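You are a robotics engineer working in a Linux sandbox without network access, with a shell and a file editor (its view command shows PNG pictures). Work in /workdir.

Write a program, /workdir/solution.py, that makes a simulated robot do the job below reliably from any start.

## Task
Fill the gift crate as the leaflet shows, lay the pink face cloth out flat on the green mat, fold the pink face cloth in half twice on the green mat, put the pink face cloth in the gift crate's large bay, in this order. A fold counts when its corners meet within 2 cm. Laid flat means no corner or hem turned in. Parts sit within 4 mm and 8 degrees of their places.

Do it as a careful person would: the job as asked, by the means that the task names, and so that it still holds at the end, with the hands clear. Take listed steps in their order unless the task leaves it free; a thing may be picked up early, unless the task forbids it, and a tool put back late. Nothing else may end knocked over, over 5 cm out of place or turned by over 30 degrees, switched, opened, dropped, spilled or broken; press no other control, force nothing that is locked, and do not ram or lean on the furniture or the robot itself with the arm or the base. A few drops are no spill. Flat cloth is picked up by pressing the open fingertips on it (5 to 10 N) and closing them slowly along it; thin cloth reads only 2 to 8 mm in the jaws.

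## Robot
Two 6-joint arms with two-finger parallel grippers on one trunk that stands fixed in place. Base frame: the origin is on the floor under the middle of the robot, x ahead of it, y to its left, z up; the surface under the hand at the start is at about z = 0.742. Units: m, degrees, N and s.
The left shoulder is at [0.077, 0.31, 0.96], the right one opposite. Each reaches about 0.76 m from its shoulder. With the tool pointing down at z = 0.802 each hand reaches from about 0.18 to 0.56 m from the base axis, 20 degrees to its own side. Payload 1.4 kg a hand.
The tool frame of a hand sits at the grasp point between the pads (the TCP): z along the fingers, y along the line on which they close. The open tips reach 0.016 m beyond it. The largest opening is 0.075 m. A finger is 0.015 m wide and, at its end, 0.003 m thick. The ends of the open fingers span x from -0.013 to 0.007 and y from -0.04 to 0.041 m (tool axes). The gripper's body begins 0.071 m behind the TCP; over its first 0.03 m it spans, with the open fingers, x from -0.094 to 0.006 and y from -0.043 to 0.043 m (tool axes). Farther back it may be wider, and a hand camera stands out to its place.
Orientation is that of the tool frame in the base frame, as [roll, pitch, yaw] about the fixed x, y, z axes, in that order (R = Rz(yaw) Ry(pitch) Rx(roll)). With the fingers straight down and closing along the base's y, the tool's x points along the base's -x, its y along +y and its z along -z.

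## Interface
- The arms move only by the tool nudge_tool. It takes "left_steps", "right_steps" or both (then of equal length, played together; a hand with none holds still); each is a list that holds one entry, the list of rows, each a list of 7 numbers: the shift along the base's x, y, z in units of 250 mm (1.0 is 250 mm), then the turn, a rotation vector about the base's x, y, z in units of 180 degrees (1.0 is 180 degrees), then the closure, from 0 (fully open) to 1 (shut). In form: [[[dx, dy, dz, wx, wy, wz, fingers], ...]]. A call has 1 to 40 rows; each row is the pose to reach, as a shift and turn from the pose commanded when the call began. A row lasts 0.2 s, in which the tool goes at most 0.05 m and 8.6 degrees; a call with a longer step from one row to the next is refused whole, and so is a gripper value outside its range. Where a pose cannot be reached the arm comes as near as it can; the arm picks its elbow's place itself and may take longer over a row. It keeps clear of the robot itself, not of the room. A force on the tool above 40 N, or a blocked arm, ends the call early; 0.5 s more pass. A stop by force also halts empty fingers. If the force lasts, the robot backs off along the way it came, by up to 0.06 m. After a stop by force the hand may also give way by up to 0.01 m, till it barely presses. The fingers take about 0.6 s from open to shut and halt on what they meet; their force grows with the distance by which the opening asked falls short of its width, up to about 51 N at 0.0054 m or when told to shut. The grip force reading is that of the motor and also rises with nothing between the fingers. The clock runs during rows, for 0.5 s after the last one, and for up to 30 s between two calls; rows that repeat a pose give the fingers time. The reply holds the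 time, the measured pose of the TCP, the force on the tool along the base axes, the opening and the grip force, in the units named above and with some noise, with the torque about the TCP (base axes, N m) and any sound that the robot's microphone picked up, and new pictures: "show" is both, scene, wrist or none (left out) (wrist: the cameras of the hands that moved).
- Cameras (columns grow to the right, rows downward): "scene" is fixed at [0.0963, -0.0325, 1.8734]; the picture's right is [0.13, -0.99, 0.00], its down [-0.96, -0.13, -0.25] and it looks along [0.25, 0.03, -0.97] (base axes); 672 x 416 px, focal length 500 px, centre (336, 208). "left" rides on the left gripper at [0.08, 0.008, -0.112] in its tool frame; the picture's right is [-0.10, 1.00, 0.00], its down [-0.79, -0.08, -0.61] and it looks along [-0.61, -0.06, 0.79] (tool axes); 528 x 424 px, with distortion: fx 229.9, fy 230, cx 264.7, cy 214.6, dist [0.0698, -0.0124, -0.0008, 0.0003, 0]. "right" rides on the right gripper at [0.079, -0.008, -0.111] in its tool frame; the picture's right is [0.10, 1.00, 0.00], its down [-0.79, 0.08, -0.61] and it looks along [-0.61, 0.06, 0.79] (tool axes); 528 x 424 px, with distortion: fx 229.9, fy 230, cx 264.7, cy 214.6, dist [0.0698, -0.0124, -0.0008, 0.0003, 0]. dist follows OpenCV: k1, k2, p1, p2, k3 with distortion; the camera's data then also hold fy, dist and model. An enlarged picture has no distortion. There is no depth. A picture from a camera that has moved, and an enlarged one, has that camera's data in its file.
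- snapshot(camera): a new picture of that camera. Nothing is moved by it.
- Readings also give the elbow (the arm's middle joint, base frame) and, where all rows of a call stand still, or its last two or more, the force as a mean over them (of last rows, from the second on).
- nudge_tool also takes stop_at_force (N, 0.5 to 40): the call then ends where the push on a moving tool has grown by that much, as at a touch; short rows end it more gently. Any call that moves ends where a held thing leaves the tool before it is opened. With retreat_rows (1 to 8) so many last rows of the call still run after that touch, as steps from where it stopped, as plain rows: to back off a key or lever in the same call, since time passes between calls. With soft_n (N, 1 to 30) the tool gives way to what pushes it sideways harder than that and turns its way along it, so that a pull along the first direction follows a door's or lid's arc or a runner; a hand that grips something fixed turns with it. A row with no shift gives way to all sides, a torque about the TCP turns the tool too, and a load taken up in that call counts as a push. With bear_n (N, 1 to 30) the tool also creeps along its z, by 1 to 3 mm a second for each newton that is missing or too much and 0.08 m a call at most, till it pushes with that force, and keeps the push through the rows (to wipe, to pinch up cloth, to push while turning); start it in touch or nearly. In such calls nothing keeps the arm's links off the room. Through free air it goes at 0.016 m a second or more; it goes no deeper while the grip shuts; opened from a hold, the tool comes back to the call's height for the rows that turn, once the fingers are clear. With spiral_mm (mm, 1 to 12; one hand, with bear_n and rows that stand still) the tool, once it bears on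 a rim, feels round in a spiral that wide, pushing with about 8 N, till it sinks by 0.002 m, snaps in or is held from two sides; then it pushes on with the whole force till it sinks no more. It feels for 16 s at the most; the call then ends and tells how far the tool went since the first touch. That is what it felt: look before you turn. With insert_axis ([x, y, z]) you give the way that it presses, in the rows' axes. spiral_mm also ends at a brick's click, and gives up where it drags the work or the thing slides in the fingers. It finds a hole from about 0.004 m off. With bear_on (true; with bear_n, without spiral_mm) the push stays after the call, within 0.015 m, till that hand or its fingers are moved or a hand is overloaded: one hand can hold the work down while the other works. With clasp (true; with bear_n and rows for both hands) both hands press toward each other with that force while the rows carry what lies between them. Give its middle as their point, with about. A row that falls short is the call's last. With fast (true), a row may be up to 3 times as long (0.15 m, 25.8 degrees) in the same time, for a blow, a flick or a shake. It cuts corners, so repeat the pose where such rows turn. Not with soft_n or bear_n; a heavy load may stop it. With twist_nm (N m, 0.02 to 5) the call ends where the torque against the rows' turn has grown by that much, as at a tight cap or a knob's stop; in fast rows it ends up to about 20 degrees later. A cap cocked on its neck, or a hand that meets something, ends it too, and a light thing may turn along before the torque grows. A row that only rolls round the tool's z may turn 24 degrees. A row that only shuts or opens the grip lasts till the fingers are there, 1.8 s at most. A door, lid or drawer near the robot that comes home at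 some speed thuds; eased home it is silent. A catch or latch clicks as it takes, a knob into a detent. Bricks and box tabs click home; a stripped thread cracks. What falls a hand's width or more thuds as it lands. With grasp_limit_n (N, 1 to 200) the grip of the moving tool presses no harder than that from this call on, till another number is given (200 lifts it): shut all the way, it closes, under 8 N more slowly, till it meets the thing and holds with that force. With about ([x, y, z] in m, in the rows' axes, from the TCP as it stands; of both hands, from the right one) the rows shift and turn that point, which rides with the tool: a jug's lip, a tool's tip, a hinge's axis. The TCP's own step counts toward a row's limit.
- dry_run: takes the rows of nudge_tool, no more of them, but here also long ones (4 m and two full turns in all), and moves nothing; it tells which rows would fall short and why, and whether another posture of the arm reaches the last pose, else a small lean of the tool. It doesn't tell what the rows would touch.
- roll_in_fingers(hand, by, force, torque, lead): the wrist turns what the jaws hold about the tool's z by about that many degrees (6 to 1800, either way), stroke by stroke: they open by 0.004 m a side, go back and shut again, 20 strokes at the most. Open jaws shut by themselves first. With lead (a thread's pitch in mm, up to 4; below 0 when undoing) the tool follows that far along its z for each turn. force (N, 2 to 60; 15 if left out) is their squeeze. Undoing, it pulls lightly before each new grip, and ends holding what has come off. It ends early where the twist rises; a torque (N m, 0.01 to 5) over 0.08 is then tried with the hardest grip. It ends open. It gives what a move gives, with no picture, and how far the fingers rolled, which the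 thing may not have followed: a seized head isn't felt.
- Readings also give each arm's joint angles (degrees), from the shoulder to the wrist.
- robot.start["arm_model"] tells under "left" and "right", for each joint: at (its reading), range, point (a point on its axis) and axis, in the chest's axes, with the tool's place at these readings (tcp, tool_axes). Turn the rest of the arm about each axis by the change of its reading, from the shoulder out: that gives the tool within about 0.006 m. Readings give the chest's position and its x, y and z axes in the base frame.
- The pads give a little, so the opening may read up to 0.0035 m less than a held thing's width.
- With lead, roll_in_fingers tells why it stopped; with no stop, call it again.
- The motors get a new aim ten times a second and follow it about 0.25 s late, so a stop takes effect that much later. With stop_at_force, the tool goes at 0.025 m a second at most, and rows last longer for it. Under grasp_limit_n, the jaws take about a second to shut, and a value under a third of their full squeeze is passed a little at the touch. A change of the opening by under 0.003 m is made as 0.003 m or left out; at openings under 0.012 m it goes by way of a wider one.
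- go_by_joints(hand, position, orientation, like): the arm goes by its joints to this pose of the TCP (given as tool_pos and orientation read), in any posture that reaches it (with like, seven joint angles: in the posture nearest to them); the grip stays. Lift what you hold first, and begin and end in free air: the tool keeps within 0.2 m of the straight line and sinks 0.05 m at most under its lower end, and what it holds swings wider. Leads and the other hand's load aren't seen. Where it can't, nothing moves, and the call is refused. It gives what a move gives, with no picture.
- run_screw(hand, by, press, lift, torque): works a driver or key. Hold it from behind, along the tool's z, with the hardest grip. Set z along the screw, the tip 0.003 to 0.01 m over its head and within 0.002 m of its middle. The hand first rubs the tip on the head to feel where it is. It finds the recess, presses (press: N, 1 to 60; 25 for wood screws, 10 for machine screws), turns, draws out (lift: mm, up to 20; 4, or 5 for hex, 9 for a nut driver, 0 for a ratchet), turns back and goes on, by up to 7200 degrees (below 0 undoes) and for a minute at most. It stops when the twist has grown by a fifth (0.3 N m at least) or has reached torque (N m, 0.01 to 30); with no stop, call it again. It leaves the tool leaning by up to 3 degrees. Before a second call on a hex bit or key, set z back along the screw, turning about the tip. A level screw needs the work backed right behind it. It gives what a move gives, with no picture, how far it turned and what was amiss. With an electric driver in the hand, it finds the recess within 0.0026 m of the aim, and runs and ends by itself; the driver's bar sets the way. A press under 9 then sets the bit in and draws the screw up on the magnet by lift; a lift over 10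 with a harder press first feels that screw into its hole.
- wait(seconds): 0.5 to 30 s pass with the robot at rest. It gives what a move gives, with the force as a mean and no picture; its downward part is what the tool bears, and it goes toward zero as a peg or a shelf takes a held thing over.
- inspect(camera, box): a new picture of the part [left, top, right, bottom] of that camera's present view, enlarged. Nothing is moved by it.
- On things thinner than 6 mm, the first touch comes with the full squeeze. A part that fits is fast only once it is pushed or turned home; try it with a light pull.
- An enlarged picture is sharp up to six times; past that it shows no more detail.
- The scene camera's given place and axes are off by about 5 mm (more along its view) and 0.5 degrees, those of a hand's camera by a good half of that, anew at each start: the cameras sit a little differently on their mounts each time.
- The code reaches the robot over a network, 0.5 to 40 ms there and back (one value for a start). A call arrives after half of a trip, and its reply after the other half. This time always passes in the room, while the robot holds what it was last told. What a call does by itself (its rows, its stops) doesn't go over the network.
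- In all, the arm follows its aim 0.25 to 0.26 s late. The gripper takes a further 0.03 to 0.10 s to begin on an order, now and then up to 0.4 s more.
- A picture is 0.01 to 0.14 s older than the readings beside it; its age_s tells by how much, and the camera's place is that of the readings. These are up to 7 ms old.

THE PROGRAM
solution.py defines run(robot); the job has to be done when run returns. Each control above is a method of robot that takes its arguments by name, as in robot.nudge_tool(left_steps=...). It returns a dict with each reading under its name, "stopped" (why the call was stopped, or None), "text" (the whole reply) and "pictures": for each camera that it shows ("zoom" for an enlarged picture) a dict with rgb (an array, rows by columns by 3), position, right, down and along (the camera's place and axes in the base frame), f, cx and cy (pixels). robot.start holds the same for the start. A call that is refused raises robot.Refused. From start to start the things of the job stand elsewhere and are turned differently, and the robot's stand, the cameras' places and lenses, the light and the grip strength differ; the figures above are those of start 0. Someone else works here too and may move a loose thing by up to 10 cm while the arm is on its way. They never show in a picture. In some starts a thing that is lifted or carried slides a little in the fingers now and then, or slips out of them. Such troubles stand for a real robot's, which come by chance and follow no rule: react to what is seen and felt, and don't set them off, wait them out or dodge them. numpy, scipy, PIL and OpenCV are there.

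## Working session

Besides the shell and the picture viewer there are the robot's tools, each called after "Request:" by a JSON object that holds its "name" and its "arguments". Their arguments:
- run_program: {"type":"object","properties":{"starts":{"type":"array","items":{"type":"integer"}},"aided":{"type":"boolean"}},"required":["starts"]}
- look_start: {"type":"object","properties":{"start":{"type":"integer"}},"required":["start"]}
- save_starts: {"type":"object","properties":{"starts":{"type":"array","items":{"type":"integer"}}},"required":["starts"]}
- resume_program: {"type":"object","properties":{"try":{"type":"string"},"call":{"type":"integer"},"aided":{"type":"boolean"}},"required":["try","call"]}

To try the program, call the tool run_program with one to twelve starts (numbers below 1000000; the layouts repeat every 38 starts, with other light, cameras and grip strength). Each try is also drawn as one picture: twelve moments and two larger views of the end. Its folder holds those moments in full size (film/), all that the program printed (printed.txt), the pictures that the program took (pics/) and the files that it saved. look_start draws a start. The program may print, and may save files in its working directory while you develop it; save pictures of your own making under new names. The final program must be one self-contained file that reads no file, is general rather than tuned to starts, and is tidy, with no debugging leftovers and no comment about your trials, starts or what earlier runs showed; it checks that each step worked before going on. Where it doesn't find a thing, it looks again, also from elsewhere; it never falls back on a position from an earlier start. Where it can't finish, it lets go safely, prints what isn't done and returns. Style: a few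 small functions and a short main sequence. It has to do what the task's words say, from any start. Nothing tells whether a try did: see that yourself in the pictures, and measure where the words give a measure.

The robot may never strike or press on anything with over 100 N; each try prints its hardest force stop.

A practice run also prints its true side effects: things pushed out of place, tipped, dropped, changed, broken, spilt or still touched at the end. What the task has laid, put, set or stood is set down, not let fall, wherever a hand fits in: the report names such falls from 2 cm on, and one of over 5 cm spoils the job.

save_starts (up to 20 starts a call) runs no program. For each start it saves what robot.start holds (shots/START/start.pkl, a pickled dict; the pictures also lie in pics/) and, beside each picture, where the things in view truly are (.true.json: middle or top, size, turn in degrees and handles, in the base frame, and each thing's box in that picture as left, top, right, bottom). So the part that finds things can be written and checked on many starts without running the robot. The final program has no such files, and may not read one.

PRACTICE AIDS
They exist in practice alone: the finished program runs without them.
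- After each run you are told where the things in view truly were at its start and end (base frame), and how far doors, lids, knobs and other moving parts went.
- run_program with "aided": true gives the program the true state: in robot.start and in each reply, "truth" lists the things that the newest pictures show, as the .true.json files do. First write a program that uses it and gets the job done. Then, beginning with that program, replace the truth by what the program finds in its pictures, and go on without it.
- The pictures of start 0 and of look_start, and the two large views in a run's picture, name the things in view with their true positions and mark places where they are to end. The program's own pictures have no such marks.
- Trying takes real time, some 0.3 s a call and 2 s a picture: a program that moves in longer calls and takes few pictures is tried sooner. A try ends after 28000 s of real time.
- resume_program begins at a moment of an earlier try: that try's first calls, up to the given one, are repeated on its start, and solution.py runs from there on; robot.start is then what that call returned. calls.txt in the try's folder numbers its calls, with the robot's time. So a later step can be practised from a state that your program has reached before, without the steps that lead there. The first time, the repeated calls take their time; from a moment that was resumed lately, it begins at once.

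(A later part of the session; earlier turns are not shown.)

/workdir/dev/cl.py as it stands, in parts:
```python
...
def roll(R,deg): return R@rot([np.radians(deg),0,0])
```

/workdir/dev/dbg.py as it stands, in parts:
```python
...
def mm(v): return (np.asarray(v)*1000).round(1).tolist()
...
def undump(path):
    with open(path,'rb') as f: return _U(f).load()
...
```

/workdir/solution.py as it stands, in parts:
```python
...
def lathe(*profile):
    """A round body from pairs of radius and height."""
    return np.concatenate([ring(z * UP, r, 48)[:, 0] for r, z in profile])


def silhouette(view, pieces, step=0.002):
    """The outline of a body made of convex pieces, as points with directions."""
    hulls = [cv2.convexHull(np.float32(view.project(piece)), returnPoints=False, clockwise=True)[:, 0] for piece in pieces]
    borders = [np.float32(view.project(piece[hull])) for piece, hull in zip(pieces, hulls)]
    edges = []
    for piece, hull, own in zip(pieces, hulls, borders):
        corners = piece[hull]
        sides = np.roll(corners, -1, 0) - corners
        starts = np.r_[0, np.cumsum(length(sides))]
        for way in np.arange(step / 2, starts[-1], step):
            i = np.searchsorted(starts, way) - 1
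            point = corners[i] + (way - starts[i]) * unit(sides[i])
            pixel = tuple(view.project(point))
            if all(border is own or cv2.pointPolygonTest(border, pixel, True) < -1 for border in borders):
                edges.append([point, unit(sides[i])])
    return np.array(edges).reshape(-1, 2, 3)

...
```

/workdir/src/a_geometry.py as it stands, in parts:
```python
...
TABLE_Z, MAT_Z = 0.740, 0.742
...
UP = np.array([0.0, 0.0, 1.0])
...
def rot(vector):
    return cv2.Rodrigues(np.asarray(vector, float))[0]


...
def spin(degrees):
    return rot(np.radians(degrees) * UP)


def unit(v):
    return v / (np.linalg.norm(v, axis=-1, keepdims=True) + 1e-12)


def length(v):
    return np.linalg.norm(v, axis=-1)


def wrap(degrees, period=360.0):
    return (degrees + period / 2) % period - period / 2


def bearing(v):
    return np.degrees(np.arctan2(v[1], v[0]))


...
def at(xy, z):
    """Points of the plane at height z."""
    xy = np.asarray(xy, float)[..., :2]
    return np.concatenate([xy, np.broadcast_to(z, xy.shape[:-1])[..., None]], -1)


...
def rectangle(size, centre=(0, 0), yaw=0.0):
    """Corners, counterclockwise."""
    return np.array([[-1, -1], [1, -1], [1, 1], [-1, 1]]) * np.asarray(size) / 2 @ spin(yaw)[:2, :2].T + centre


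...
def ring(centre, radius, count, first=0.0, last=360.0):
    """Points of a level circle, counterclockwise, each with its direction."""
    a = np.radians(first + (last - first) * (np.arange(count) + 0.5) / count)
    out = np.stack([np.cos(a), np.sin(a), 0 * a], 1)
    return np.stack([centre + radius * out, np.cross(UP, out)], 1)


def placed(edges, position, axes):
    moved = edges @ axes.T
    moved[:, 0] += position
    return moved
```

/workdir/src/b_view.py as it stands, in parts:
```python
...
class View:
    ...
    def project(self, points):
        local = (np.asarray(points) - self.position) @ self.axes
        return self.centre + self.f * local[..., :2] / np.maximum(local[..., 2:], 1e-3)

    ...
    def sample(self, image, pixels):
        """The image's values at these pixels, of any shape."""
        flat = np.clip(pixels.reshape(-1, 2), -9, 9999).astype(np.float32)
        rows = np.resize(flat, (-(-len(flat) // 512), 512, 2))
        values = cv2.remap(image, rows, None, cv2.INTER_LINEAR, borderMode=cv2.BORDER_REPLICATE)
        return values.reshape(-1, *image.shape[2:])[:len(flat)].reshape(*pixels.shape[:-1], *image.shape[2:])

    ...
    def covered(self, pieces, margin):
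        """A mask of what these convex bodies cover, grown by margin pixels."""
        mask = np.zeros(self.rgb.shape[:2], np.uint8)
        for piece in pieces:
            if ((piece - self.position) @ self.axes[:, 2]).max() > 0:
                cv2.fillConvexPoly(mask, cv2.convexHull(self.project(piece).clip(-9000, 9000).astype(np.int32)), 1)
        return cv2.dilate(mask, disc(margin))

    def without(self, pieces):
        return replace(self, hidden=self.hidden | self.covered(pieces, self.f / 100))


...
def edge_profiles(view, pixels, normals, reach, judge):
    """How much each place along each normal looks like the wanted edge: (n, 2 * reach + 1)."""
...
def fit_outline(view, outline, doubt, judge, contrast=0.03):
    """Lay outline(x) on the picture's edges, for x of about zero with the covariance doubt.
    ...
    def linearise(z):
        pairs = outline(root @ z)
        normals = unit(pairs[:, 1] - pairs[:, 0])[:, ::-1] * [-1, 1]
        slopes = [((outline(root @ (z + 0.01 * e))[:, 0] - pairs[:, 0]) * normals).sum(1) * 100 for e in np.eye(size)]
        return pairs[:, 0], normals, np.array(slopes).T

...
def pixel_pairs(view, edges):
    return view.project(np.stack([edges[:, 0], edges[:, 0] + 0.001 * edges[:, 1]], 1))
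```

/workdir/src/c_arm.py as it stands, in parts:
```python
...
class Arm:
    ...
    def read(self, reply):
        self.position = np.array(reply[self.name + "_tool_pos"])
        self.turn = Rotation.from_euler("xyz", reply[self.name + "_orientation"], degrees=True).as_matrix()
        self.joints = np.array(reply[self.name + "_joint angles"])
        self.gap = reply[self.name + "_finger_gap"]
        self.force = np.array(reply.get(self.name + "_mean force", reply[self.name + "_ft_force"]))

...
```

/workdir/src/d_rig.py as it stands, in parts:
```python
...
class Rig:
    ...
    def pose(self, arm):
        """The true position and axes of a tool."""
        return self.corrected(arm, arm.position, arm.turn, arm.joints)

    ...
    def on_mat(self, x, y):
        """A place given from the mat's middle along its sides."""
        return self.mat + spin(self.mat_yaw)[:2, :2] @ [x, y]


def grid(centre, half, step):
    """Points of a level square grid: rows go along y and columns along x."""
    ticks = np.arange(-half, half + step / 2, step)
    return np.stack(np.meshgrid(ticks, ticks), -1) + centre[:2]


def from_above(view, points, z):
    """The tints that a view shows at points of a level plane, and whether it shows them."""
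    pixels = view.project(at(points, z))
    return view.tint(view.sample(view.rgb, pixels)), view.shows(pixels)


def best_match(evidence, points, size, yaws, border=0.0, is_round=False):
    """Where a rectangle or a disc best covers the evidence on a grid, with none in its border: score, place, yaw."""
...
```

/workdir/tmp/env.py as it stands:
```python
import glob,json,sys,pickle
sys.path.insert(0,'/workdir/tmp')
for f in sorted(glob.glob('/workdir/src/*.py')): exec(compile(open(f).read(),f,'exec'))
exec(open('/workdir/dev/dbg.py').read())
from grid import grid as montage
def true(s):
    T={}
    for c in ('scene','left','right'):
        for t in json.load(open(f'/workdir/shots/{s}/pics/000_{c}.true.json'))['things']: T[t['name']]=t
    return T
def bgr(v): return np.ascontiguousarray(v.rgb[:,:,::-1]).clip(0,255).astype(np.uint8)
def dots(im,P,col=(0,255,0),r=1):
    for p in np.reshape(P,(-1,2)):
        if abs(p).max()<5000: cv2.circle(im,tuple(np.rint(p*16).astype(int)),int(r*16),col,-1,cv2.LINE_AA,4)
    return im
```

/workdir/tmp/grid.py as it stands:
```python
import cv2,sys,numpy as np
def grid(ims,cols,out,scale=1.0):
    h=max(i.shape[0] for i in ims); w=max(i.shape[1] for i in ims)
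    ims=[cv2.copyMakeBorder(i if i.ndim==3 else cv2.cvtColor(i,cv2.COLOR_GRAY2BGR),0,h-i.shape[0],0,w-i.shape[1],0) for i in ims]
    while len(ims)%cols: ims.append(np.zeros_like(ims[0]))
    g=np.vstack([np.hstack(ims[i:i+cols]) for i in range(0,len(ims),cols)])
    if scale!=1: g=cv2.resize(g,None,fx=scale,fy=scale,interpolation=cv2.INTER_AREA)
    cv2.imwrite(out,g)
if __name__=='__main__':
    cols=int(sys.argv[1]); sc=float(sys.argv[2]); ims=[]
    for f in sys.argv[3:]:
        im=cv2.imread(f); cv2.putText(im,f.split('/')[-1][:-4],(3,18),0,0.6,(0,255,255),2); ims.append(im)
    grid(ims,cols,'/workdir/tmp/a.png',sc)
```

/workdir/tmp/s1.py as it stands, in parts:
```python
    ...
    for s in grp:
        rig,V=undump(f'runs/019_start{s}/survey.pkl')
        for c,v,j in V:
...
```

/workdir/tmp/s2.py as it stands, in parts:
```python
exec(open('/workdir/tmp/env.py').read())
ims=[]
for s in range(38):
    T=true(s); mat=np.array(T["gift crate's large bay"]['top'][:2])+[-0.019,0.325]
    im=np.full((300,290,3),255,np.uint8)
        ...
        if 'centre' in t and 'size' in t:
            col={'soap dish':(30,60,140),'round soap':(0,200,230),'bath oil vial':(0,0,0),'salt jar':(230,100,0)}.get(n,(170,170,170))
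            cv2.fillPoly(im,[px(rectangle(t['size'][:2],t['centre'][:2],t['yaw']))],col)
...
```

View /workdir/tmp/a.png

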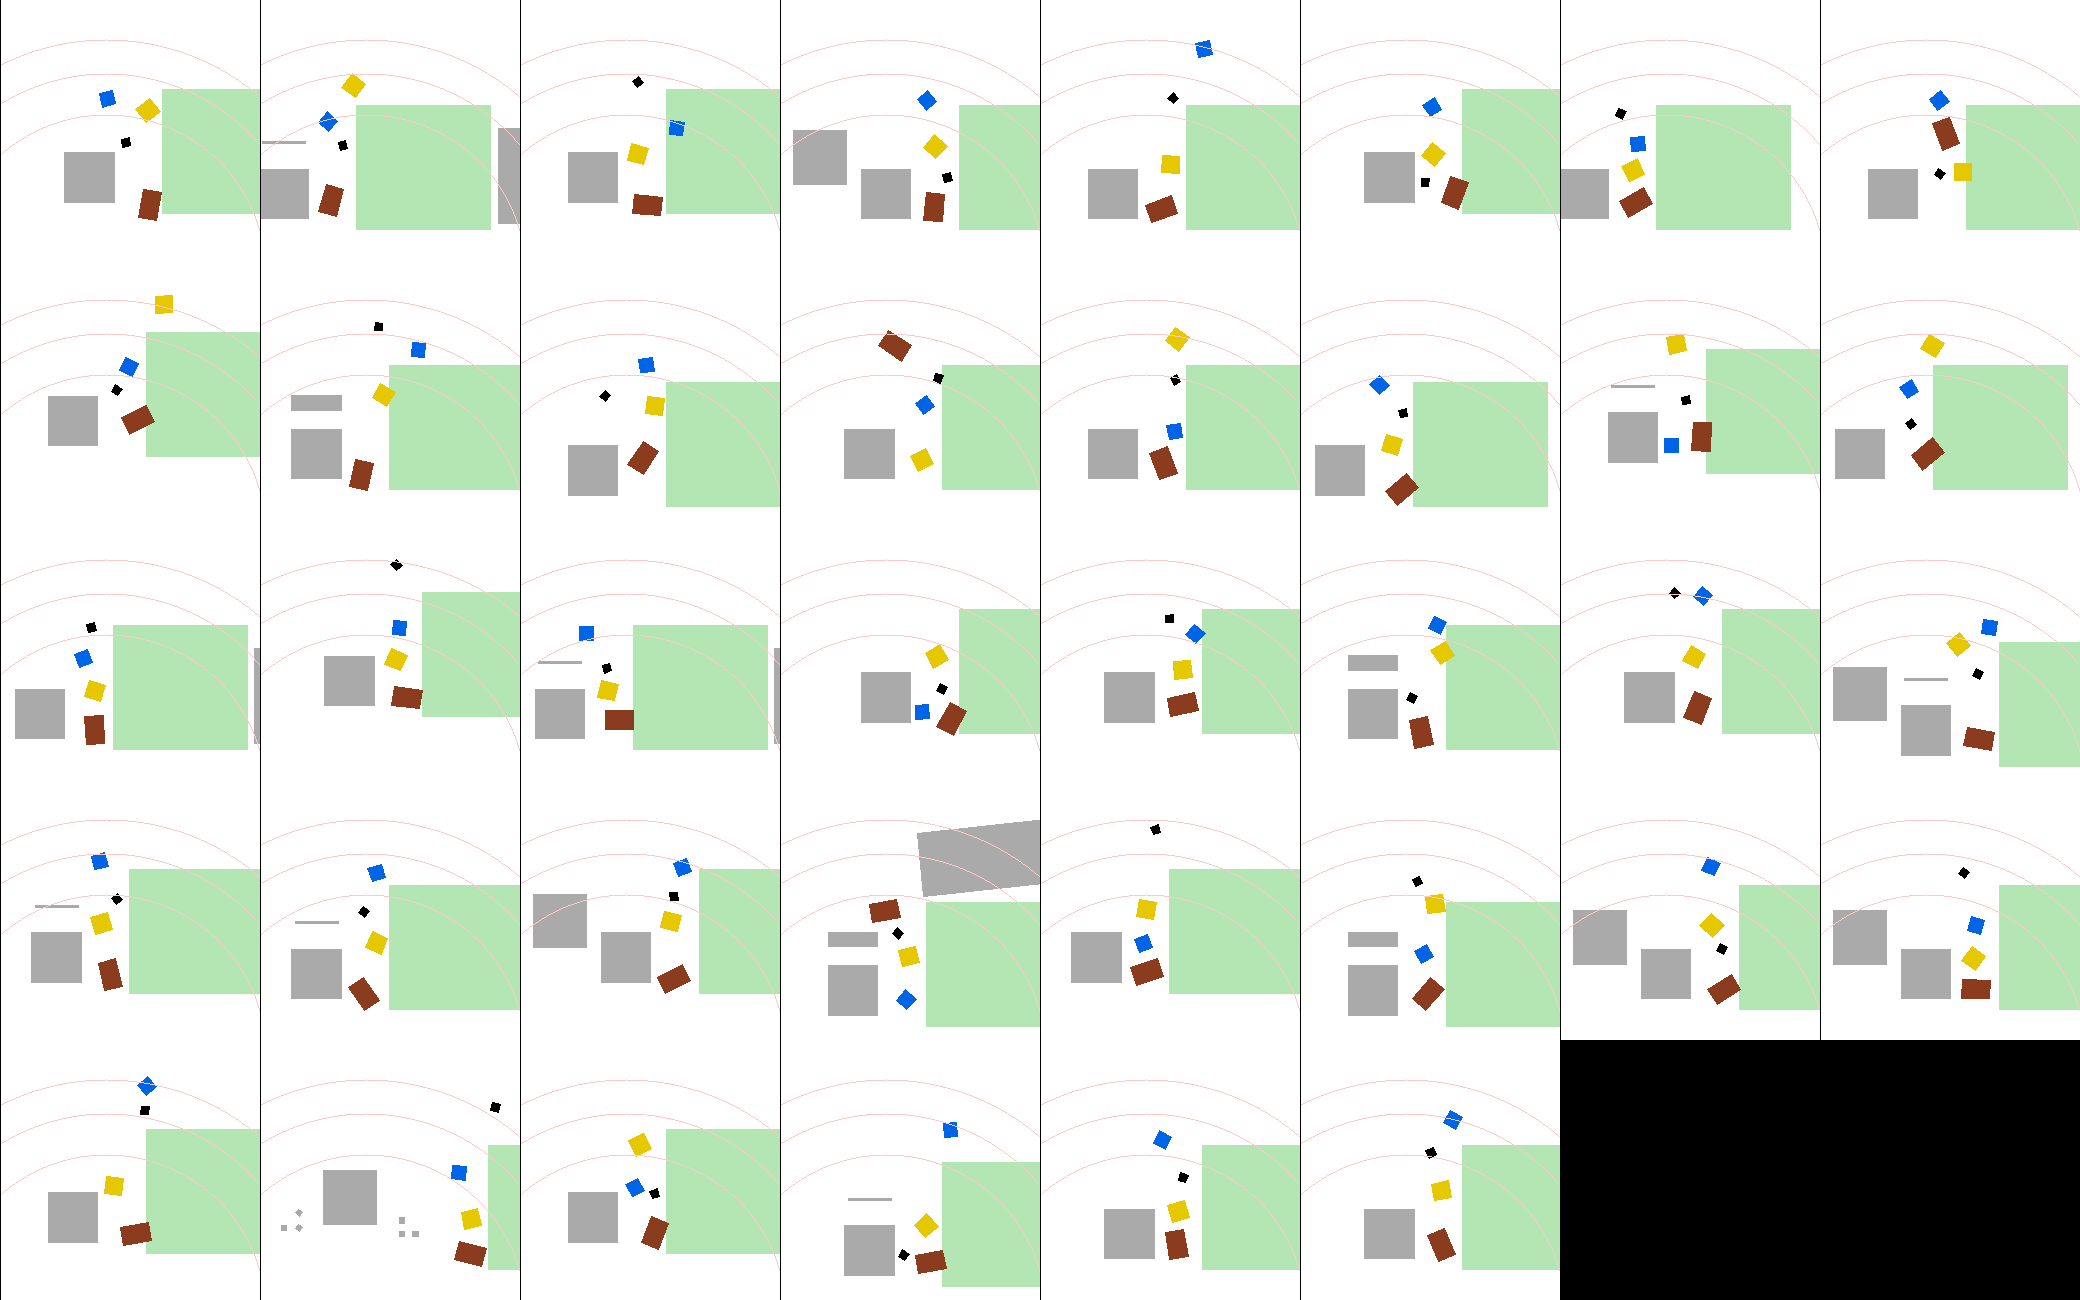

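```bash
cd /workdir && cat > src/e_things.py <<'E'


# ---------------------------------------------------------------- the crate and its contents

CRATE_SIZE, CRATE_WALL, RIM_Z, INSERT_Z, BAY_Z = np.array([0.29, 0.2]), 0.005, 0.772, 0.7655, 0.745
BAY, INSERT_EDGE, POCKET, POCKET_SIZE = np.array([0.044, 0.0]), -0.051, np.array([-0.095, 0.047]), (0.0584, 0.0874)
SMALL_HOLE, LARGE_HOLE, SEAT_Z = np.array([-0.095, -0.0194]), np.array([-0.095, -0.0663]), 0.757


def block(size, low, high, centre=(0, 0)):
    return np.concatenate([at(rectangle(size, centre), z) for z in (low, high)])


def lathe(*profile):
    """A round body from pairs of radius and height."""
    return np.concatenate([ring(z * UP, r, 48)[:, 0] for r, z in profile])


def silhouette(view, pieces, step=0.002):
    """The outline of a body made of convex pieces, as points with directions."""
    hulls = [cv2.convexHull(np.float32(view.project(piece)), returnPoints=False, clockwise=True)[:, 0] for piece in pieces]
    borders = [np.float32(view.project(piece[hull])) for piece, hull in zip(pieces, hulls)]
    edges = []
    for piece, hull, own in zip(pieces, hulls, borders):
        corners = piece[hull]
        sides = np.roll(corners, -1, 0) - corners
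        starts = np.r_[0, np.cumsum(length(sides))]
        for way in np.arange(step / 2, starts[-1], step):
            i = np.searchsorted(starts, way) - 1
            point = corners[i] + (way - starts[i]) * unit(sides[i])
            pixel = tuple(view.project(point))
            if all(border is own or cv2.pointPolygonTest(border, pixel, True) < -1 for border in borders):
                edges.append([point, unit(sides[i])])
    return np.array(edges).reshape(-1, 2, 3)


@dataclass(eq=False)
class Part:
    """A thing for the crate: its shape, its colour at some heights, its place in the crate, and its foot's pose."""
    name: str
    size: tuple
    shape: list
    colours: list
    place: np.ndarray
    position: np.ndarray = None
    axes: np.ndarray = field(default_factory=lambda: np.eye(3))

    @property
    def is_round(self):
        return self.size[0] == self.size[1]

    @property
    def pieces(self):
        return [piece @ self.axes.T + self.position for piece in self.shape]

    def edge(self, inside, outside):
        own = lambda tint: np.max([colour(tint) for colour, _ in self.colours], 0)
        return (0.4 + 0.6 * own(inside)) * (1 - 0.8 * own(outside))

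    def distance(self, points):
        """How far these points are from the body; below zero inside it."""
        local = (points - self.position) @ self.axes
        side = length(local[..., :2]) - self.size[0] / 2 if self.is_round else (
            abs(local[..., :2]) - np.divide(self.size[:2], 2)).max(-1)
        return np.maximum(side, local[..., 2] - self.size[2])


def leaflet_parts():
    """The parts in the leaflet's order."""
    ribs = [block((0.056, 0.007), 0.0, 0.023, (0, y)) for y in np.linspace(-0.039, 0.039, 7)]
    return [
        Part("soap dish", (0.056, 0.085, 0.023), [block((0.056, 0.085), 0.0, 0.012), *ribs],
             [(is_brown, (0.01, 0.02))], at(POCKET, SEAT_Z)),
        Part("round soap", (0.052, 0.052, 0.024), [lathe((0.023, 0), (0.026, 0.003), (0.026, 0.021), (0.023, 0.024))],
             [(is_yellow, (0.008, 0.02))], at(POCKET, SEAT_Z + 0.023)),
        Part("bath oil vial", (0.024, 0.024, 0.072), [lathe((0.012, 0), (0.012, 0.048), (0.008, 0.056)),
                                                     lathe((0.009, 0.056), (0.009, 0.072))],
             [(is_brown, (0.006, 0.025, 0.045)), (is_black, (0.064,))], at(SMALL_HOLE, SEAT_Z)),
        Part("salt jar", (0.042, 0.042, 0.066), [lathe((0.021, 0), (0.021, 0.066))],
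             [(is_blue, (0.005, 0.015, 0.025, 0.035))], at(LARGE_HOLE, SEAT_Z))]


def coloured(views, points, colours, foot=MAT_Z):
    """The share of the views in which these colours show at their heights above each point."""
    total, count = 0.0, 0.3
    for view in views:
        for colour, heights in colours:
            for height in heights:
                tints, seen = from_above(view, points, foot + height)
                total, count = total + seen * colour(tints), count + seen
    return total / count


def spot(part, views, around, radius):
    """Roughly place a standing part by its colours. Returns how well they match."""
    points = grid(around, radius, 0.004)
    score, place, yaw = best_match(coloured(views, points, part.colours), points, part.size[:2],
                                   [0] if part.is_round else np.arange(-90, 90, 7.5), 0.016, part.is_round)
    part.position, part.axes = at(place, TABLE_Z + 0.001), spin(yaw)
    return score


def fit_body(view, edges, position, axes, spread, judge):
    """Lay a body's edges on a view. spread: its doubt along and about its own axes (m, degrees). Gives pose and fit."""
    def moved(x):
        return position + axes @ x[:3], axes @ rot(x[3:])

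    local = placed(edges, -position @ axes, axes.T)
    fit = fit_outline(view, lambda x: pixel_pairs(view, placed(local, *moved(x))),
                      np.diag(np.r_[spread[:3], np.radians(spread[3:])] ** 2), judge)
    return *moved(fit.x), fit


def fit_part(view, part, spread):
    """Correct a part's pose by its outline in a view. Returns whether the outline was found."""
    position, axes = part.position, part.axes
    for scale in (1.0, 0.4):
        edges = silhouette(view, replace(part, position=position, axes=axes).pieces)
        position, axes, fit = fit_body(view, edges, position, axes, scale * np.array(spread), part.edge)
    found = fit.seen.mean() > 0.35 and fit.share > 0.55
    if found:
        part.position, part.axes = position, axes
    part.fit = fit
    return found
E
cat > tmp/t1.py <<'E'
exec(open('/workdir/tmp/env.py').read())
import time
ims=[]
for s in (4,8,11,13,27,29,33,6):
    rig,V=undump(f'runs/019_start{s}/survey.pkl'); T=true(s); off=rig.mat-(np.array(T["gift crate's large bay"]['top'][:2])+[-0.019,0.325])
    for c,v,j in V: v.rgb=v.rgb.astype(np.float32)
    views=[v for c,v,j in V if c!='right']
    print('start',s)
    for p in leaflet_parts():
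        t0=time.time(); sc=spot(p,views,rig.on_mat(0.1,0.15),0.45); t=T.get(p.name)
        if t is None: print('  no truth',p.name,sc); continue
        tp=np.array(t['centre'][:2])+off
        out=f"  {p.name[:10]:10s} {sc:.2f} {mm(p.position[:2]-tp)} {wrap(bearing(p.axes[:,0])-t['yaw']-90,180):.0f} |"
        for v in views:
            q=replace(p); ok=fit_part(v,q,(0.006,0.006,0.0008,0.3,0.3,0.1 if p.is_round else 6))
            out+=f" {'+' if ok else '-'}{q.fit.seen.mean():.1f}/{q.fit.share:.2f}"+(f"{np.rint((q.position[:2]-tp)*1000).astype(int).tolist()}" if ok else '')
        print(out)
        views=[v.without(p.pieces) for v in views]
E
python3 tmp/t1.py
```

```text
start 4
  soap dish  0.65 [4.0, -6.0] 4 | +0.7/0.85[2, -1] -0.3/0.78 +1.0/0.81[3, -4] +1.0/0.78[3, -4] +1.0/0.97[1, -11]
  round soap 0.76 [0.0, -2.0] 2 | +1.0/0.79[0, -3] +1.0/0.89[-1, -1] +1.0/0.65[-1, 1] +1.0/0.78[-1, -2] +1.0/0.73[-1, -4]
  bath oil v 0.60 [-4.0, -3.0] -46 | +1.0/0.74[0, -3] +1.0/0.71[1, -1] +1.0/0.78[-1, -1] -0.1/0.43 +0.6/1.00[-2, 0]
  salt jar   0.42 [-649.0, 406.0] 77 | -0.0/0.00 -0.0/0.00 -0.6/0.49 -0.0/0.00 -0.0/0.00
start 8
  soap dish  0.76 [-2.0, -1.0] 4 | +1.0/0.68[0, -3] +1.0/1.00[-2, 3] +1.0/0.79[2, -3] +1.0/0.76[-2, -4] +1.0/0.63[1, -4]
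  round soap 0.69 [-3.0, -2.0] 89 | +1.0/0.86[-5, -1] +1.0/0.87[-7, 1] +1.0/0.75[-3, -1] +1.0/0.86[-4, -2] +1.0/0.84[-3, -2]
  bath oil v 0.46 [-3.0, -5.0] 36 | +1.0/0.79[1, -3] +1.0/0.69[1, -4] +0.6/0.98[-1, -3] +1.0/0.77[-1, -1] +1.0/0.80[0, -3]
  salt jar   0.49 [-10.0, -4.0] 25 | +1.0/0.68[2, -2] +0.8/0.65[-3, 0] +1.0/0.62[-1, -1] +1.0/0.68[-1, -1] -1.0/0.52
start 11
  soap dish  0.64 [-6.0, -4.0] 4 | +1.0/0.63[-9, 0] +1.0/0.99[-8, -5] -0.3/0.88 -0.0/0.00 +0.6/0.88[-4, -4]
  round soap 0.83 [1.0, -2.0] -29 | +1.0/0.77[1, -3] +0.4/0.97[1, -2] +1.0/0.75[2, -3] +1.0/0.72[3, -3] +1.0/0.74[1, -3]
  bath oil v 0.46 [0.0, -1.0] -70 | +1.0/0.82[0, -2] +1.0/0.87[1, -2] +1.0/0.80[-1, -3] +0.8/0.84[-1, -3] +1.0/0.93[-2, -2]
  salt jar   0.35 [-6.0, -1.0] 52 | +0.9/0.73[2, -2] +0.9/0.70[2, -2] +1.0/0.60[4, 4] +0.8/0.83[3, 4] +1.0/0.64[0, -3]
start 13
  soap dish  0.63 [7.0, -2.0] -2 | +1.0/0.84[5, -2] +0.5/0.98[7, -1] +1.0/0.94[1, -3] +0.5/0.61[9, -11] -1.0/0.43
  round soap 0.81 [1.0, -3.0] 17 | -1.0/0.53 +1.0/0.76[4, -3] +1.0/0.69[1, -3] +1.0/0.80[-1, -3] +1.0/0.89[-3, -2]
  bath oil v 0.56 [-3.0, -1.0] -9 | +1.0/1.00[5, -2] +1.0/0.84[3, -3] +1.0/0.70[1, -3] +1.0/0.91[1, -1] +1.0/0.90[0, 1]
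  salt jar   0.53 [-9.0, -2.0] 46 | -1.0/0.51 +1.0/0.57[1, -5] -0.9/0.43 +0.9/0.56[0, -2] +0.9/0.66[-3, -3]
start 27
  soap dish  0.52 [-3.0, -5.0] 5 | +1.0/0.94[-4, 0] -1.0/0.48 +0.5/0.88[-1, -10] +0.9/0.75[-6, -8] -1.0/0.28
  round soap 0.68 [-1.0, 0.0] -14 | +1.0/0.71[0, -2] +1.0/0.79[1, -2] +1.0/0.74[1, 2] +1.0/0.86[-1, -2] -1.0/0.36
  bath oil v 0.31 [-251.0, 299.0] 42 | -0.0/0.00 -0.0/0.00 -0.3/0.36 -0.0/0.00 -0.0/0.00
  salt jar   0.39 [2.0, 4.0] -49 | +1.0/0.82[-1, -4] -0.2/0.48 +1.0/0.57[5, -3] -1.0/0.40 +1.0/0.60[1, -2]
start 29
  soap dish  0.63 [4.0, -6.0] 4 | +0.9/0.78[2, -1] +0.6/0.93[0, -3] +1.0/0.86[8, -6] +1.0/0.87[8, -6] -1.0/0.41
  round soap 0.69 [0.0, -4.0] 83 | +1.0/0.91[-2, -2] +1.0/0.80[-2, -2] +1.0/0.81[-2, -2] +0.4/0.74[-1, -2] -1.0/0.45
  bath oil v 0.56 [-1.0, -3.0] -22 | +1.0/0.82[-1, -4] +0.4/1.00[0, -2] +1.0/0.83[-1, -2] -0.0/0.00 +1.0/0.76[-4, -1]
  salt jar   0.23 [-5.0, 5.0] 62 | +1.0/0.71[1, 0] +1.0/0.66[1, -3] +1.0/0.58[0, 8] -1.0/0.53 -1.0/0.25
start 33
  soap dish  0.71 [3.0, -2.0] 0 | +1.0/0.97[4, 5] -0.3/0.90 -0.1/0.14 -0.1/1.00 +1.0/0.99[1, -3]
  round soap 0.80 [1.0, 0.0] -12 | +1.0/0.72[2, -5] +1.0/0.70[1, -2] +1.0/0.88[0, -2] +1.0/0.78[-3, -2] +1.0/0.87[0, -2]
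  bath oil v 0.54 [-5.0, -3.0] -79 | +1.0/0.75[-2, -3] -0.3/1.00 +1.0/0.79[-1, -1] +1.0/0.92[-1, -2] +0.9/0.90[-2, -1]
  salt jar   0.44 [-8.0, -9.0] -85 | -1.0/0.50 +1.0/0.55[1, -2] +1.0/0.65[2, 0] +1.0/0.62[-2, -1] +1.0/0.66[0, -2]
start 6
  soap dish  0.76 [-1.0, -2.0] 0 | +0.7/0.88[-1, -2] +0.7/0.90[3, -3] +1.0/0.88[3, -3] +1.0/0.82[-1, -4] +1.0/0.84[1, -3]
  round soap 0.82 [2.0, -3.0] -26 | +1.0/0.89[0, -2] +1.0/0.58[1, -1] +1.0/0.56[1, -3] +1.0/0.89[-1, -3] +1.0/0.92[0, -3]
  bath oil v 0.69 [-513.0, -420.0] 24 | -0.0/0.00 -0.0/0.00 -0.2/0.00 -0.0/0.00 -0.0/0.00
  salt jar   0.41 [-9.0, -5.0] -5 | +1.0/0.72[1, -3] -1.0/0.54 +0.9/0.68[2, 2] +1.0/0.77[1, -1] +1.0/0.64[1, -2]
```

```bash
cd /workdir && cat > tmp/t2.py <<'E'
exec(open('/workdir/tmp/env.py').read())
ims=[]
def crop(v,p,edges,fit,Z=4):
    c=v.project(p.position+UP*p.size[2]/2); h=38
    M=np.array([[Z,0,-(c[0]-h)*Z],[0,Z,-(c[1]-h)*Z]])
    im=cv2.warpAffine(bgr(v),M,(2*h*Z,2*h*Z),flags=cv2.INTER_CUBIC)
    P=v.project(edges[:,0])*Z+M[:,2]
    dots(im,P,(0,255,0),1); return im
for s,names in ((8,(0,3)),(13,(0,3)),(27,(0,3)),(6,(1,3))):
    rig,V=undump(f'runs/019_start{s}/survey.pkl'); T=true(s); off=rig.mat-(np.array(T["gift crate's large bay"]['top'][:2])+[-0.019,0.3275])
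    for c,v,j in V: v.rgb=v.rgb.astype(np.float32)
    views=[v for c,v,j in V if c!='right'][:3]
    for k in names:
        p=leaflet_parts()[k]; t=T[p.name]; p.position=at(np.array(t['centre'][:2])+off,0.7405); p.axes=spin(t['yaw']+90)
        for v in views:
            q=replace(p); ok=fit_part(v,q,(0.004,0.004,0.0008,0.3,0.3,0.1 if p.is_round else 3))
            im=crop(v,q,silhouette(v,q.pieces,0.004),q.fit); cv2.putText(im,f'{ok} {q.fit.share:.2f}',(3,18),0,0.6,(0,255,255),2); ims.append(im)
montage(ims,6,'tmp/a.png')
E
python3 tmp/t2.py
```

```text
(no output)
```

View /workdir/tmp/a.png

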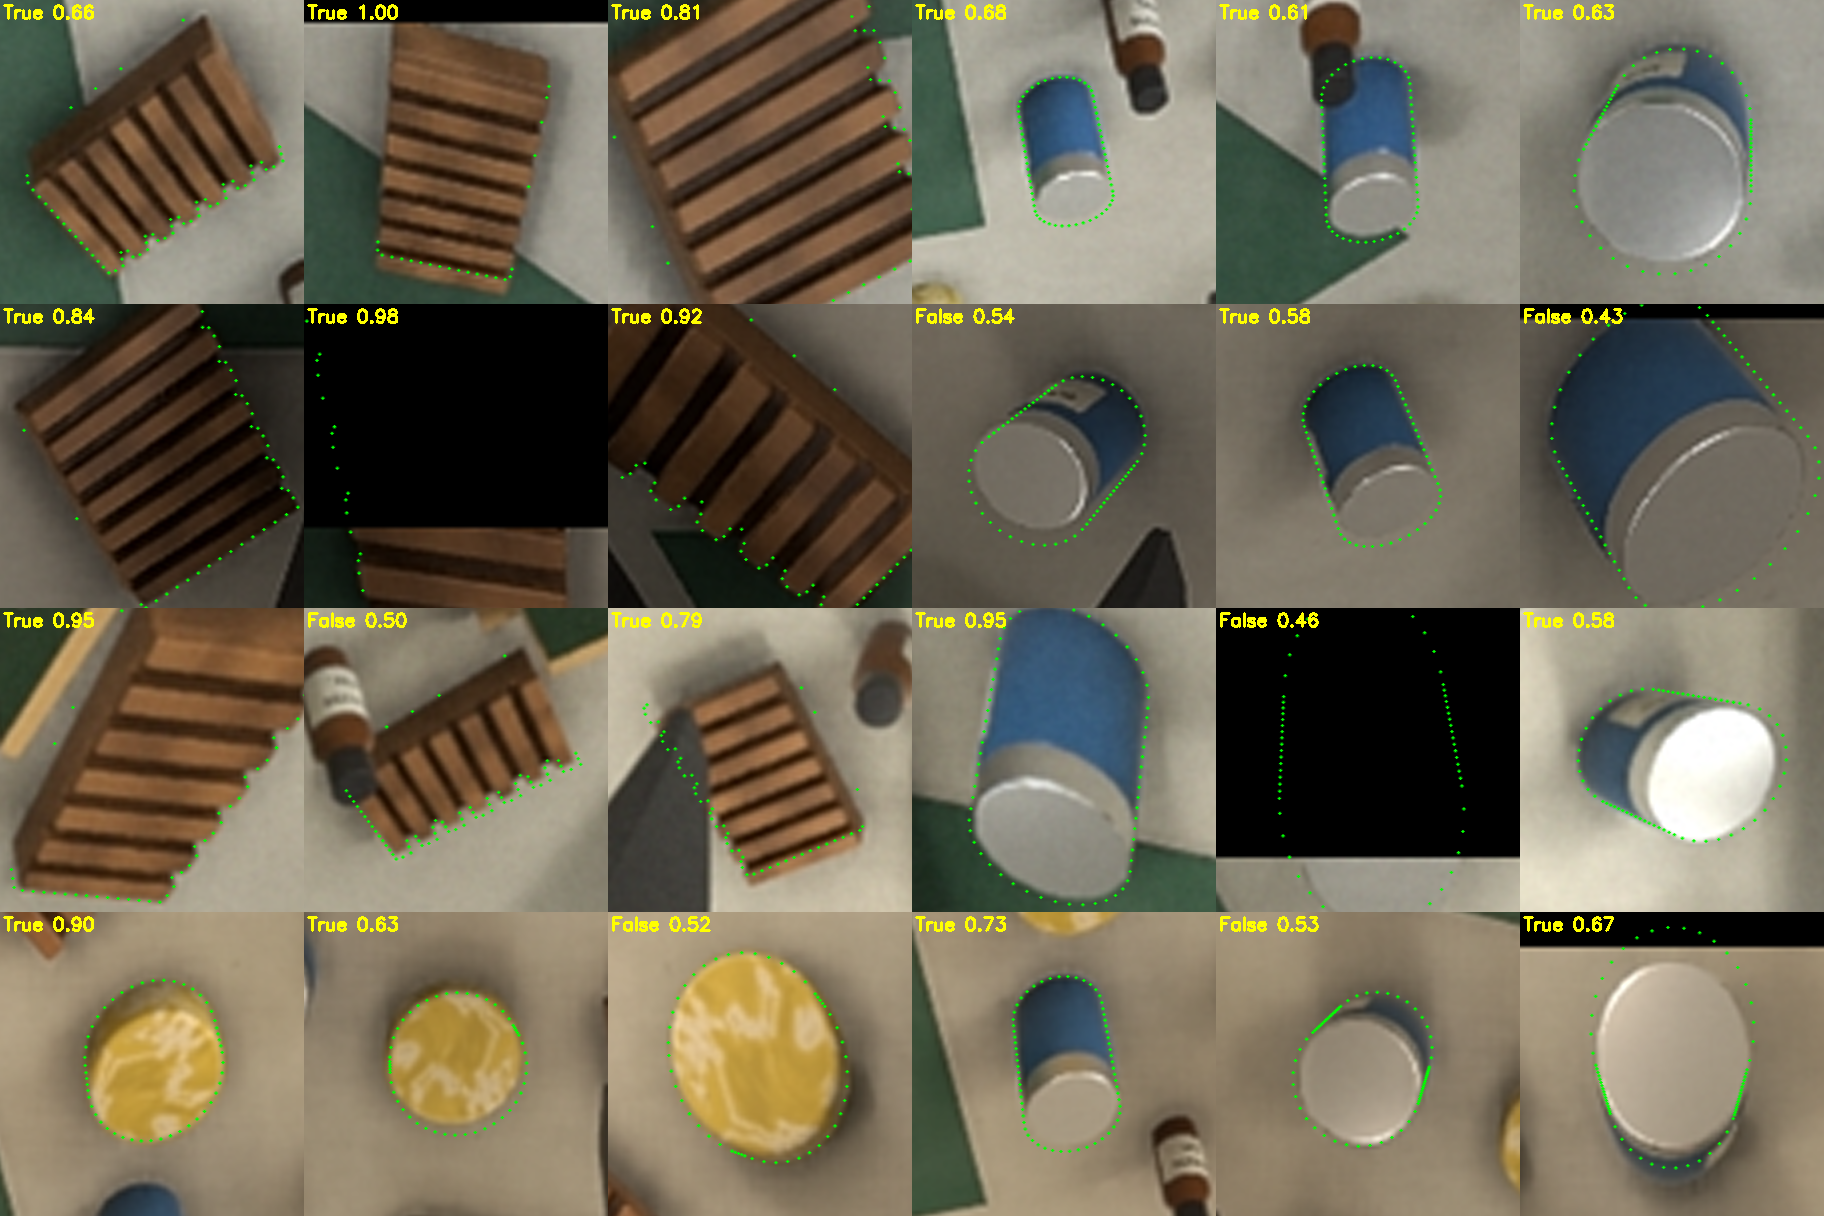

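```bash
cd /workdir && cat > tmp/t3.py <<'E'
exec(open('/workdir/tmp/env.py').read())
from scipy.optimize import minimize
pairs={k:[] for k in range(4)}
for s in (4,8,11,13,27,29,33,6):
    rig,V=undump(f'runs/019_start{s}/survey.pkl'); T=true(s); off=rig.mat-(np.array(T["gift crate's large bay"]['top'][:2])+[-0.019,0.3275])
    for c,v,j in V:
        v.rgb=v.rgb.astype(np.float32)
        for k in range(1,4):
            p=leaflet_parts()[k]; t=T[p.name]; p.position=at(np.array(t['centre'][:2])+off,0.7405); p.axes=spin(t['yaw']+90)
            sc=v.f/((p.position-v.position)@v.axes[:,2])
            if sc>700 and fit_part(v,p,(0.004,0.004,0.0008,0.3,0.3,0.1)) and p.fit.seen.mean()>0.95: pairs[k].append((v,p))
def resid(v,p):
    E=silhouette(v,p.pieces); pp=pixel_pairs(v,E); n=unit(pp[:,1]-pp[:,0])[:,::-1]*[-1,1]
    st,seen=edge_profiles(v,pp[:,0],n,4,lambda a,b:1); pk=st[:,1:-1].argmax(1)+1; a,b,c=(st[np.arange(len(pk)),pk+k] for k in (-1,0,1))
    o=pk-4+np.clip((c-a)/(4*b-2*(a+c)+1e-9),-1,1); ok=(b>0.03)&(b>=np.maximum(a,c))
    return (E[:,0]-p.position)@p.axes[:,2], o*((E[:,0]-v.position)@v.axes[:,2])/v.f*1000, ok
shapes={1:[lathe((0.0215, 0), (0.024,0.001),(0.0252, 0.004), (0.0252, 0.020),(0.024,0.023), (0.0215, 0.024))],
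 2:[lathe((0.0116, 0), (0.0116, 0.048), (0.008, 0.056)),lathe((0.0085, 0.056), (0.0085, 0.072))],
 3:[lathe((0.0203, 0), (0.0203, 0.05),(0.0195,0.064),(0.018,0.066))]}
for k in (1,2,3):
  for sh in (None,shapes[k]):
    R=[];S=[]
    for v,p in pairs[k][:24]:
        if sh: p.shape=sh; fit_part(v,p,(0.002,0.002,0.0008,0.3,0.3,0.1))
        z,o,ok=resid(v,p); R+=list(zip(z[ok],o[ok])); S.append(p.fit.share)
    R=np.array(R); H=p.size[2]; b=np.r_[-1,0.0005,np.linspace(0,H,7)[1:-1],H-0.0005,1]
    print(p.name,len(pairs[k]),np.mean(S).round(2),[(round(lo*1000),round(np.median(R[m,1]),2),int(m.sum())) for lo,hi in zip(b,b[1:]) if (m:=(R[:,0]>lo)&(R[:,0]<=hi)).any()])
E
python3 tmp/t3.py | sed 's/np.float64//g'; cat > tmp/t4.py <<'E'
exec(open('/workdir/tmp/env.py').read())
off,mat,V=undump('runs/018_start5/views.pkl'); print([t for t,v in V])
D=dict(V); montage([cv2.resize(bgr(D[k]),(528,425)) for k in D if k[0]=='l' and k[-1] in 'dvj'][:6],3,'tmp/a.png')
E
python3 tmp/t4.py
```

```text
round soap 16 0.78 [(-1000, (1.08), 27), (0, (-0.36), 452), (4, (-0.95), 52), (8, (-0.92), 62), (12, (-0.75), 63), (16, (-0.5), 64), (20, (-0.22), 670), (24, (0.14), 61)]
round soap 16 0.83 [(-1000, (2.26), 17), (0, (-0.39), 356), (4, (-0.43), 201), (8, (-0.03), 62), (12, (0.04), 64), (16, (0.02), 260), (20, (0.09), 484), (24, (-0.53), 21)]
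bath oil vial 9 0.82 [(-1000, (-0.25), 162), (0, (-0.54), 102), (12, (-0.28), 100), (24, (-0.31), 105), (36, (-0.52), 133), (48, (-1.43), 46), (60, (-0.65), 68), (72, (-1.42), 135)]
bath oil vial 9 0.87 [(-1000, (-0.37), 154), (0, (-0.39), 97), (12, (-0.11), 105), (24, (-0.16), 105), (36, (-0.12), 141), (48, (-0.91), 38), (60, (-0.09), 71), (72, (-0.7), 129)]
salt jar 8 0.68 [(-1000, (-0.15), 215), (0, (-0.99), 82), (11, (-0.78), 89), (22, (-0.37), 85), (33, (-0.04), 86), (44, (-0.2), 86), (55, (-0.18), 80), (66, (-1.77), 254)]
salt jar 8 0.81 [(-1000, (-0.01), 224), (0, (-0.36), 81), (11, (0.0), 89), (22, (0.08), 84), (33, (0.13), 90), (44, (0.19), 103), (55, (0.11), 243), (66, (-0.02), 52)]
['r0', 'r0c', 'r0s', 'r1', 'r1c', 'r1s', 'r2', 'r2c', 'r2s', 'l0', 'l0d', 'l0s', 'l0v', 'l0j', 'l1', 'l1d', 'l1s', 'l1v', 'l1j']
```

View /workdir/tmp/a.png

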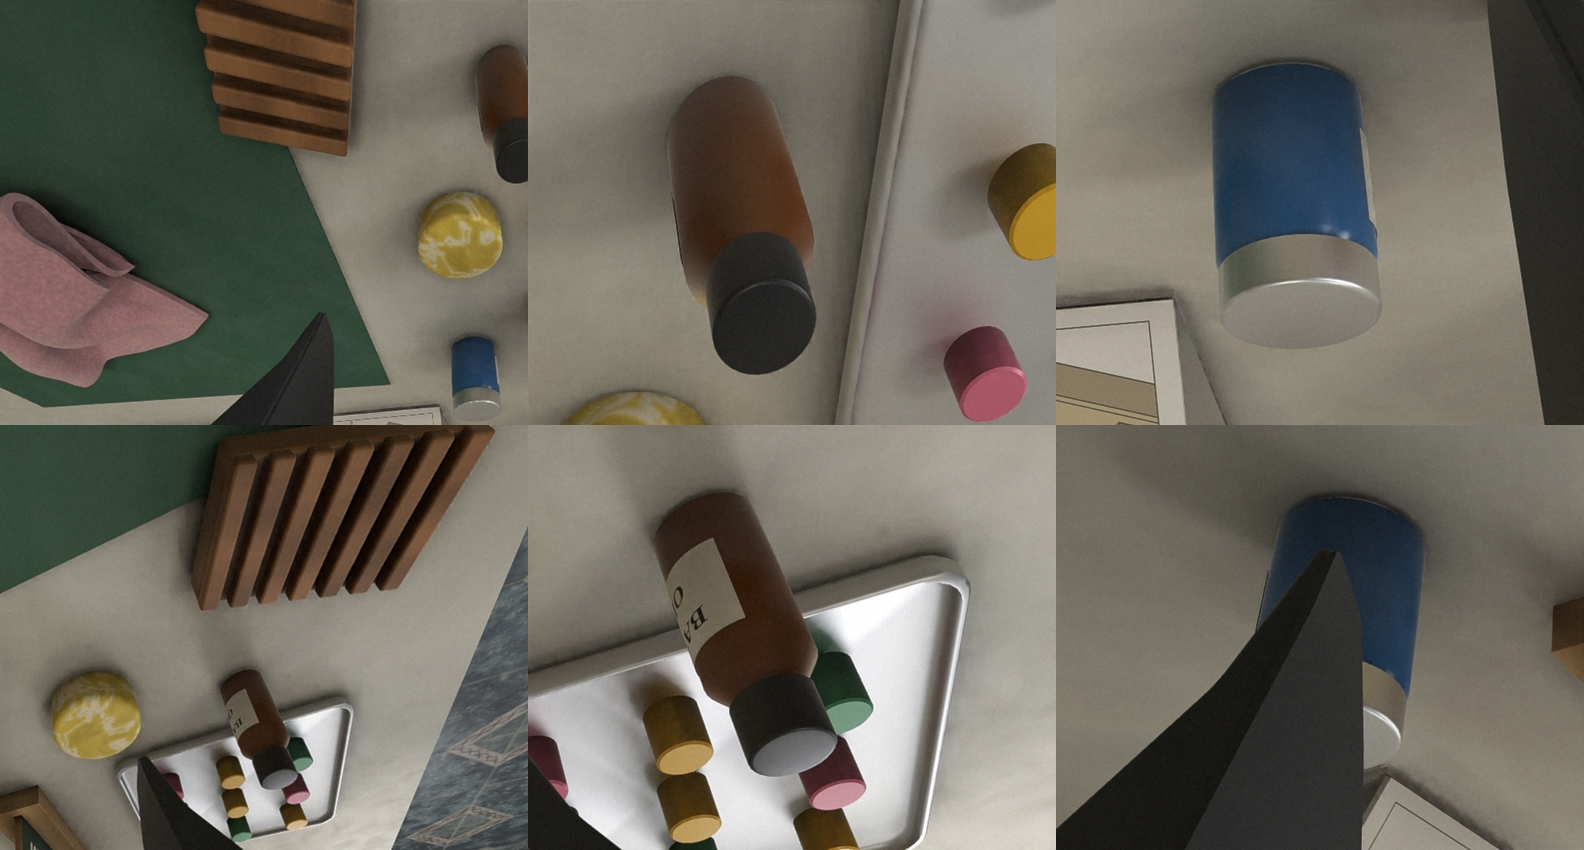

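```bash
cd /workdir && python3 - <<'E'
import re
s=open('src/e_things.py').read()
a=s.index('def silhouette'); b=s.index('@dataclass(eq=False)')
s=s[:a]+'''def silhouette(view, pieces):
    """The outline of a body made of convex pieces, as points with directions."""
    edges, step = [], max(np.ptp(view.project(np.concatenate(pieces)), axis=0).max() / 45, 1.5)
    for piece in pieces:
        corners = piece[cv2.convexHull(np.float32(view.project(piece)), returnPoints=False, clockwise=True)[:, 0]]
        sides = np.roll(corners, -1, 0) - corners
        starts = np.r_[0, np.cumsum(length(view.project(corners + sides) - view.project(corners)))]
        side, part = np.divmod(np.interp(np.arange(step / 2, starts[-1], step), starts, np.arange(len(starts))), 1)
        side = side.astype(int)
        edges.append(np.stack([corners[side] + part[:, None] * sides[side], unit(sides[side])], 1))
    edges = np.concatenate(edges)
    pairs = pixel_pairs(view, edges)
    return edges[view.sample(view.covered(pieces, 0), pairs[:, 0] + 2 * outward_normals(pairs)) == 0]


'''+s[b:]
a=s.index('    ribs = ['); b=s.index('def coloured')
s=s[:a]+'''    dish = [block((0.0555, 0.0845), 0.0, 0.013)] + [block((0.0555, 0.007), 0.013, 0.0225, (0, 0.0125 * i)) for i in range(-3, 4)]
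    soap = [lathe((0.021, 0), (0.024, 0.0015), (0.0254, 0.005), (0.0254, 0.019), (0.024, 0.0225), (0.021, 0.024))]
    vial = [lathe((0.011, 0), (0.0117, 0.001), (0.0117, 0.048), (0.007, 0.056)), lathe((0.0084, 0.056), (0.0084, 0.0712))]
    jar = [lathe((0.0195, 0), (0.0206, 0.002), (0.0206, 0.05), (0.0199, 0.0645), (0.0185, 0.066))]
    return [Part("soap dish", (0.056, 0.085, 0.023), dish, [(is_brown, (0.01, 0.02))], at(POCKET, SEAT_Z)),
            Part("round soap", (0.052, 0.052, 0.024), soap, [(is_yellow, (0.008, 0.02))], at(POCKET, SEAT_Z + 0.023)),
            Part("bath oil vial", (0.024, 0.024, 0.072), vial, [(is_brown, (0.006, 0.025, 0.045)), (is_black, (0.064,))],
                 at(SMALL_HOLE, SEAT_Z)),
            Part("salt jar", (0.042, 0.042, 0.066), jar, [(is_blue, (0.005, 0.015, 0.025, 0.035))], at(LARGE_HOLE, SEAT_Z))]


'''+s[b:]
open('src/e_things.py','w').write(s)
s=open('src/b_view.py').read()
s=s.replace("cv2.convexHull(self.project(piece).clip(-9000, 9000).astype(np.int32))","cv2.convexHull(np.int32(self.project(piece).clip(-9000, 9000).round()))")
s=s.replace("        normals = unit(pairs[:, 1] - pairs[:, 0])[:, ::-1] * [-1, 1]\n","        normals = outward_normals(pairs)\n")
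s+='''

def outward_normals(pairs):
    return unit(pairs[:, 1] - pairs[:, 0])[:, ::-1] * [-1, 1]
'''
open('src/b_view.py','w').write(s)
E
cat > tmp/t4.py <<'E'
exec(open('/workdir/tmp/env.py').read())
off,mat,V=undump('runs/018_start5/views.pkl'); D=dict(V); ims=[]
def crop(v,p,Z=5):
    c=v.project(p.position+UP*p.size[2]/2); h=np.ptp(v.project(np.concatenate(p.pieces)),axis=0).max()*0.56; Z=240/h
    M=np.array([[Z,0,-(c[0]-h)*Z],[0,Z,-(c[1]-h)*Z]])
    im=cv2.warpAffine(bgr(v),M,(480,480),flags=cv2.INTER_CUBIC); im=(255*(im/255)**0.7).astype(np.uint8)
    dots(im,v.project(silhouette(v,p.pieces)[:,0])*Z+M[:,2],(0,255,0),1.2); 
    for r in p.pieces[1:]: dots(im,v.project(r[4:])*Z+M[:,2],(255,255,0),1.5)
    cv2.putText(im,f'{p.fit.share:.2f}',(3,18),0,0.6,(0,255,255),2); return im
L=[(D[k],5,off+[0,-0.0025]) for k in ('l0d','l1d')]
for s,i in ((8,2),(8,0),(13,2),(27,0),(4,2),(4,3)):
    rig,V=undump(f'runs/019_start{s}/survey.pkl'); T=true(s); L.append((V[i][1],s,rig.mat-(np.array(T["gift crate's large bay"]['top'][:2])+[-0.019,0.3275])))
for v,s,off in L:
    v.rgb=v.rgb.astype(np.float32); p=leaflet_parts()[0]; t=true(s)[p.name]; p.position=at(np.array(t['centre'][:2])+off,0.741); p.axes=spin(t['yaw']+90)
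    fit_part(v,p,(0.004,0.004,0.002,1,1,3)); ims.append(crop(v,p))
montage(ims,4,'tmp/a.png')
E
python3 tmp/t4.py
```

```text
(no output)
```

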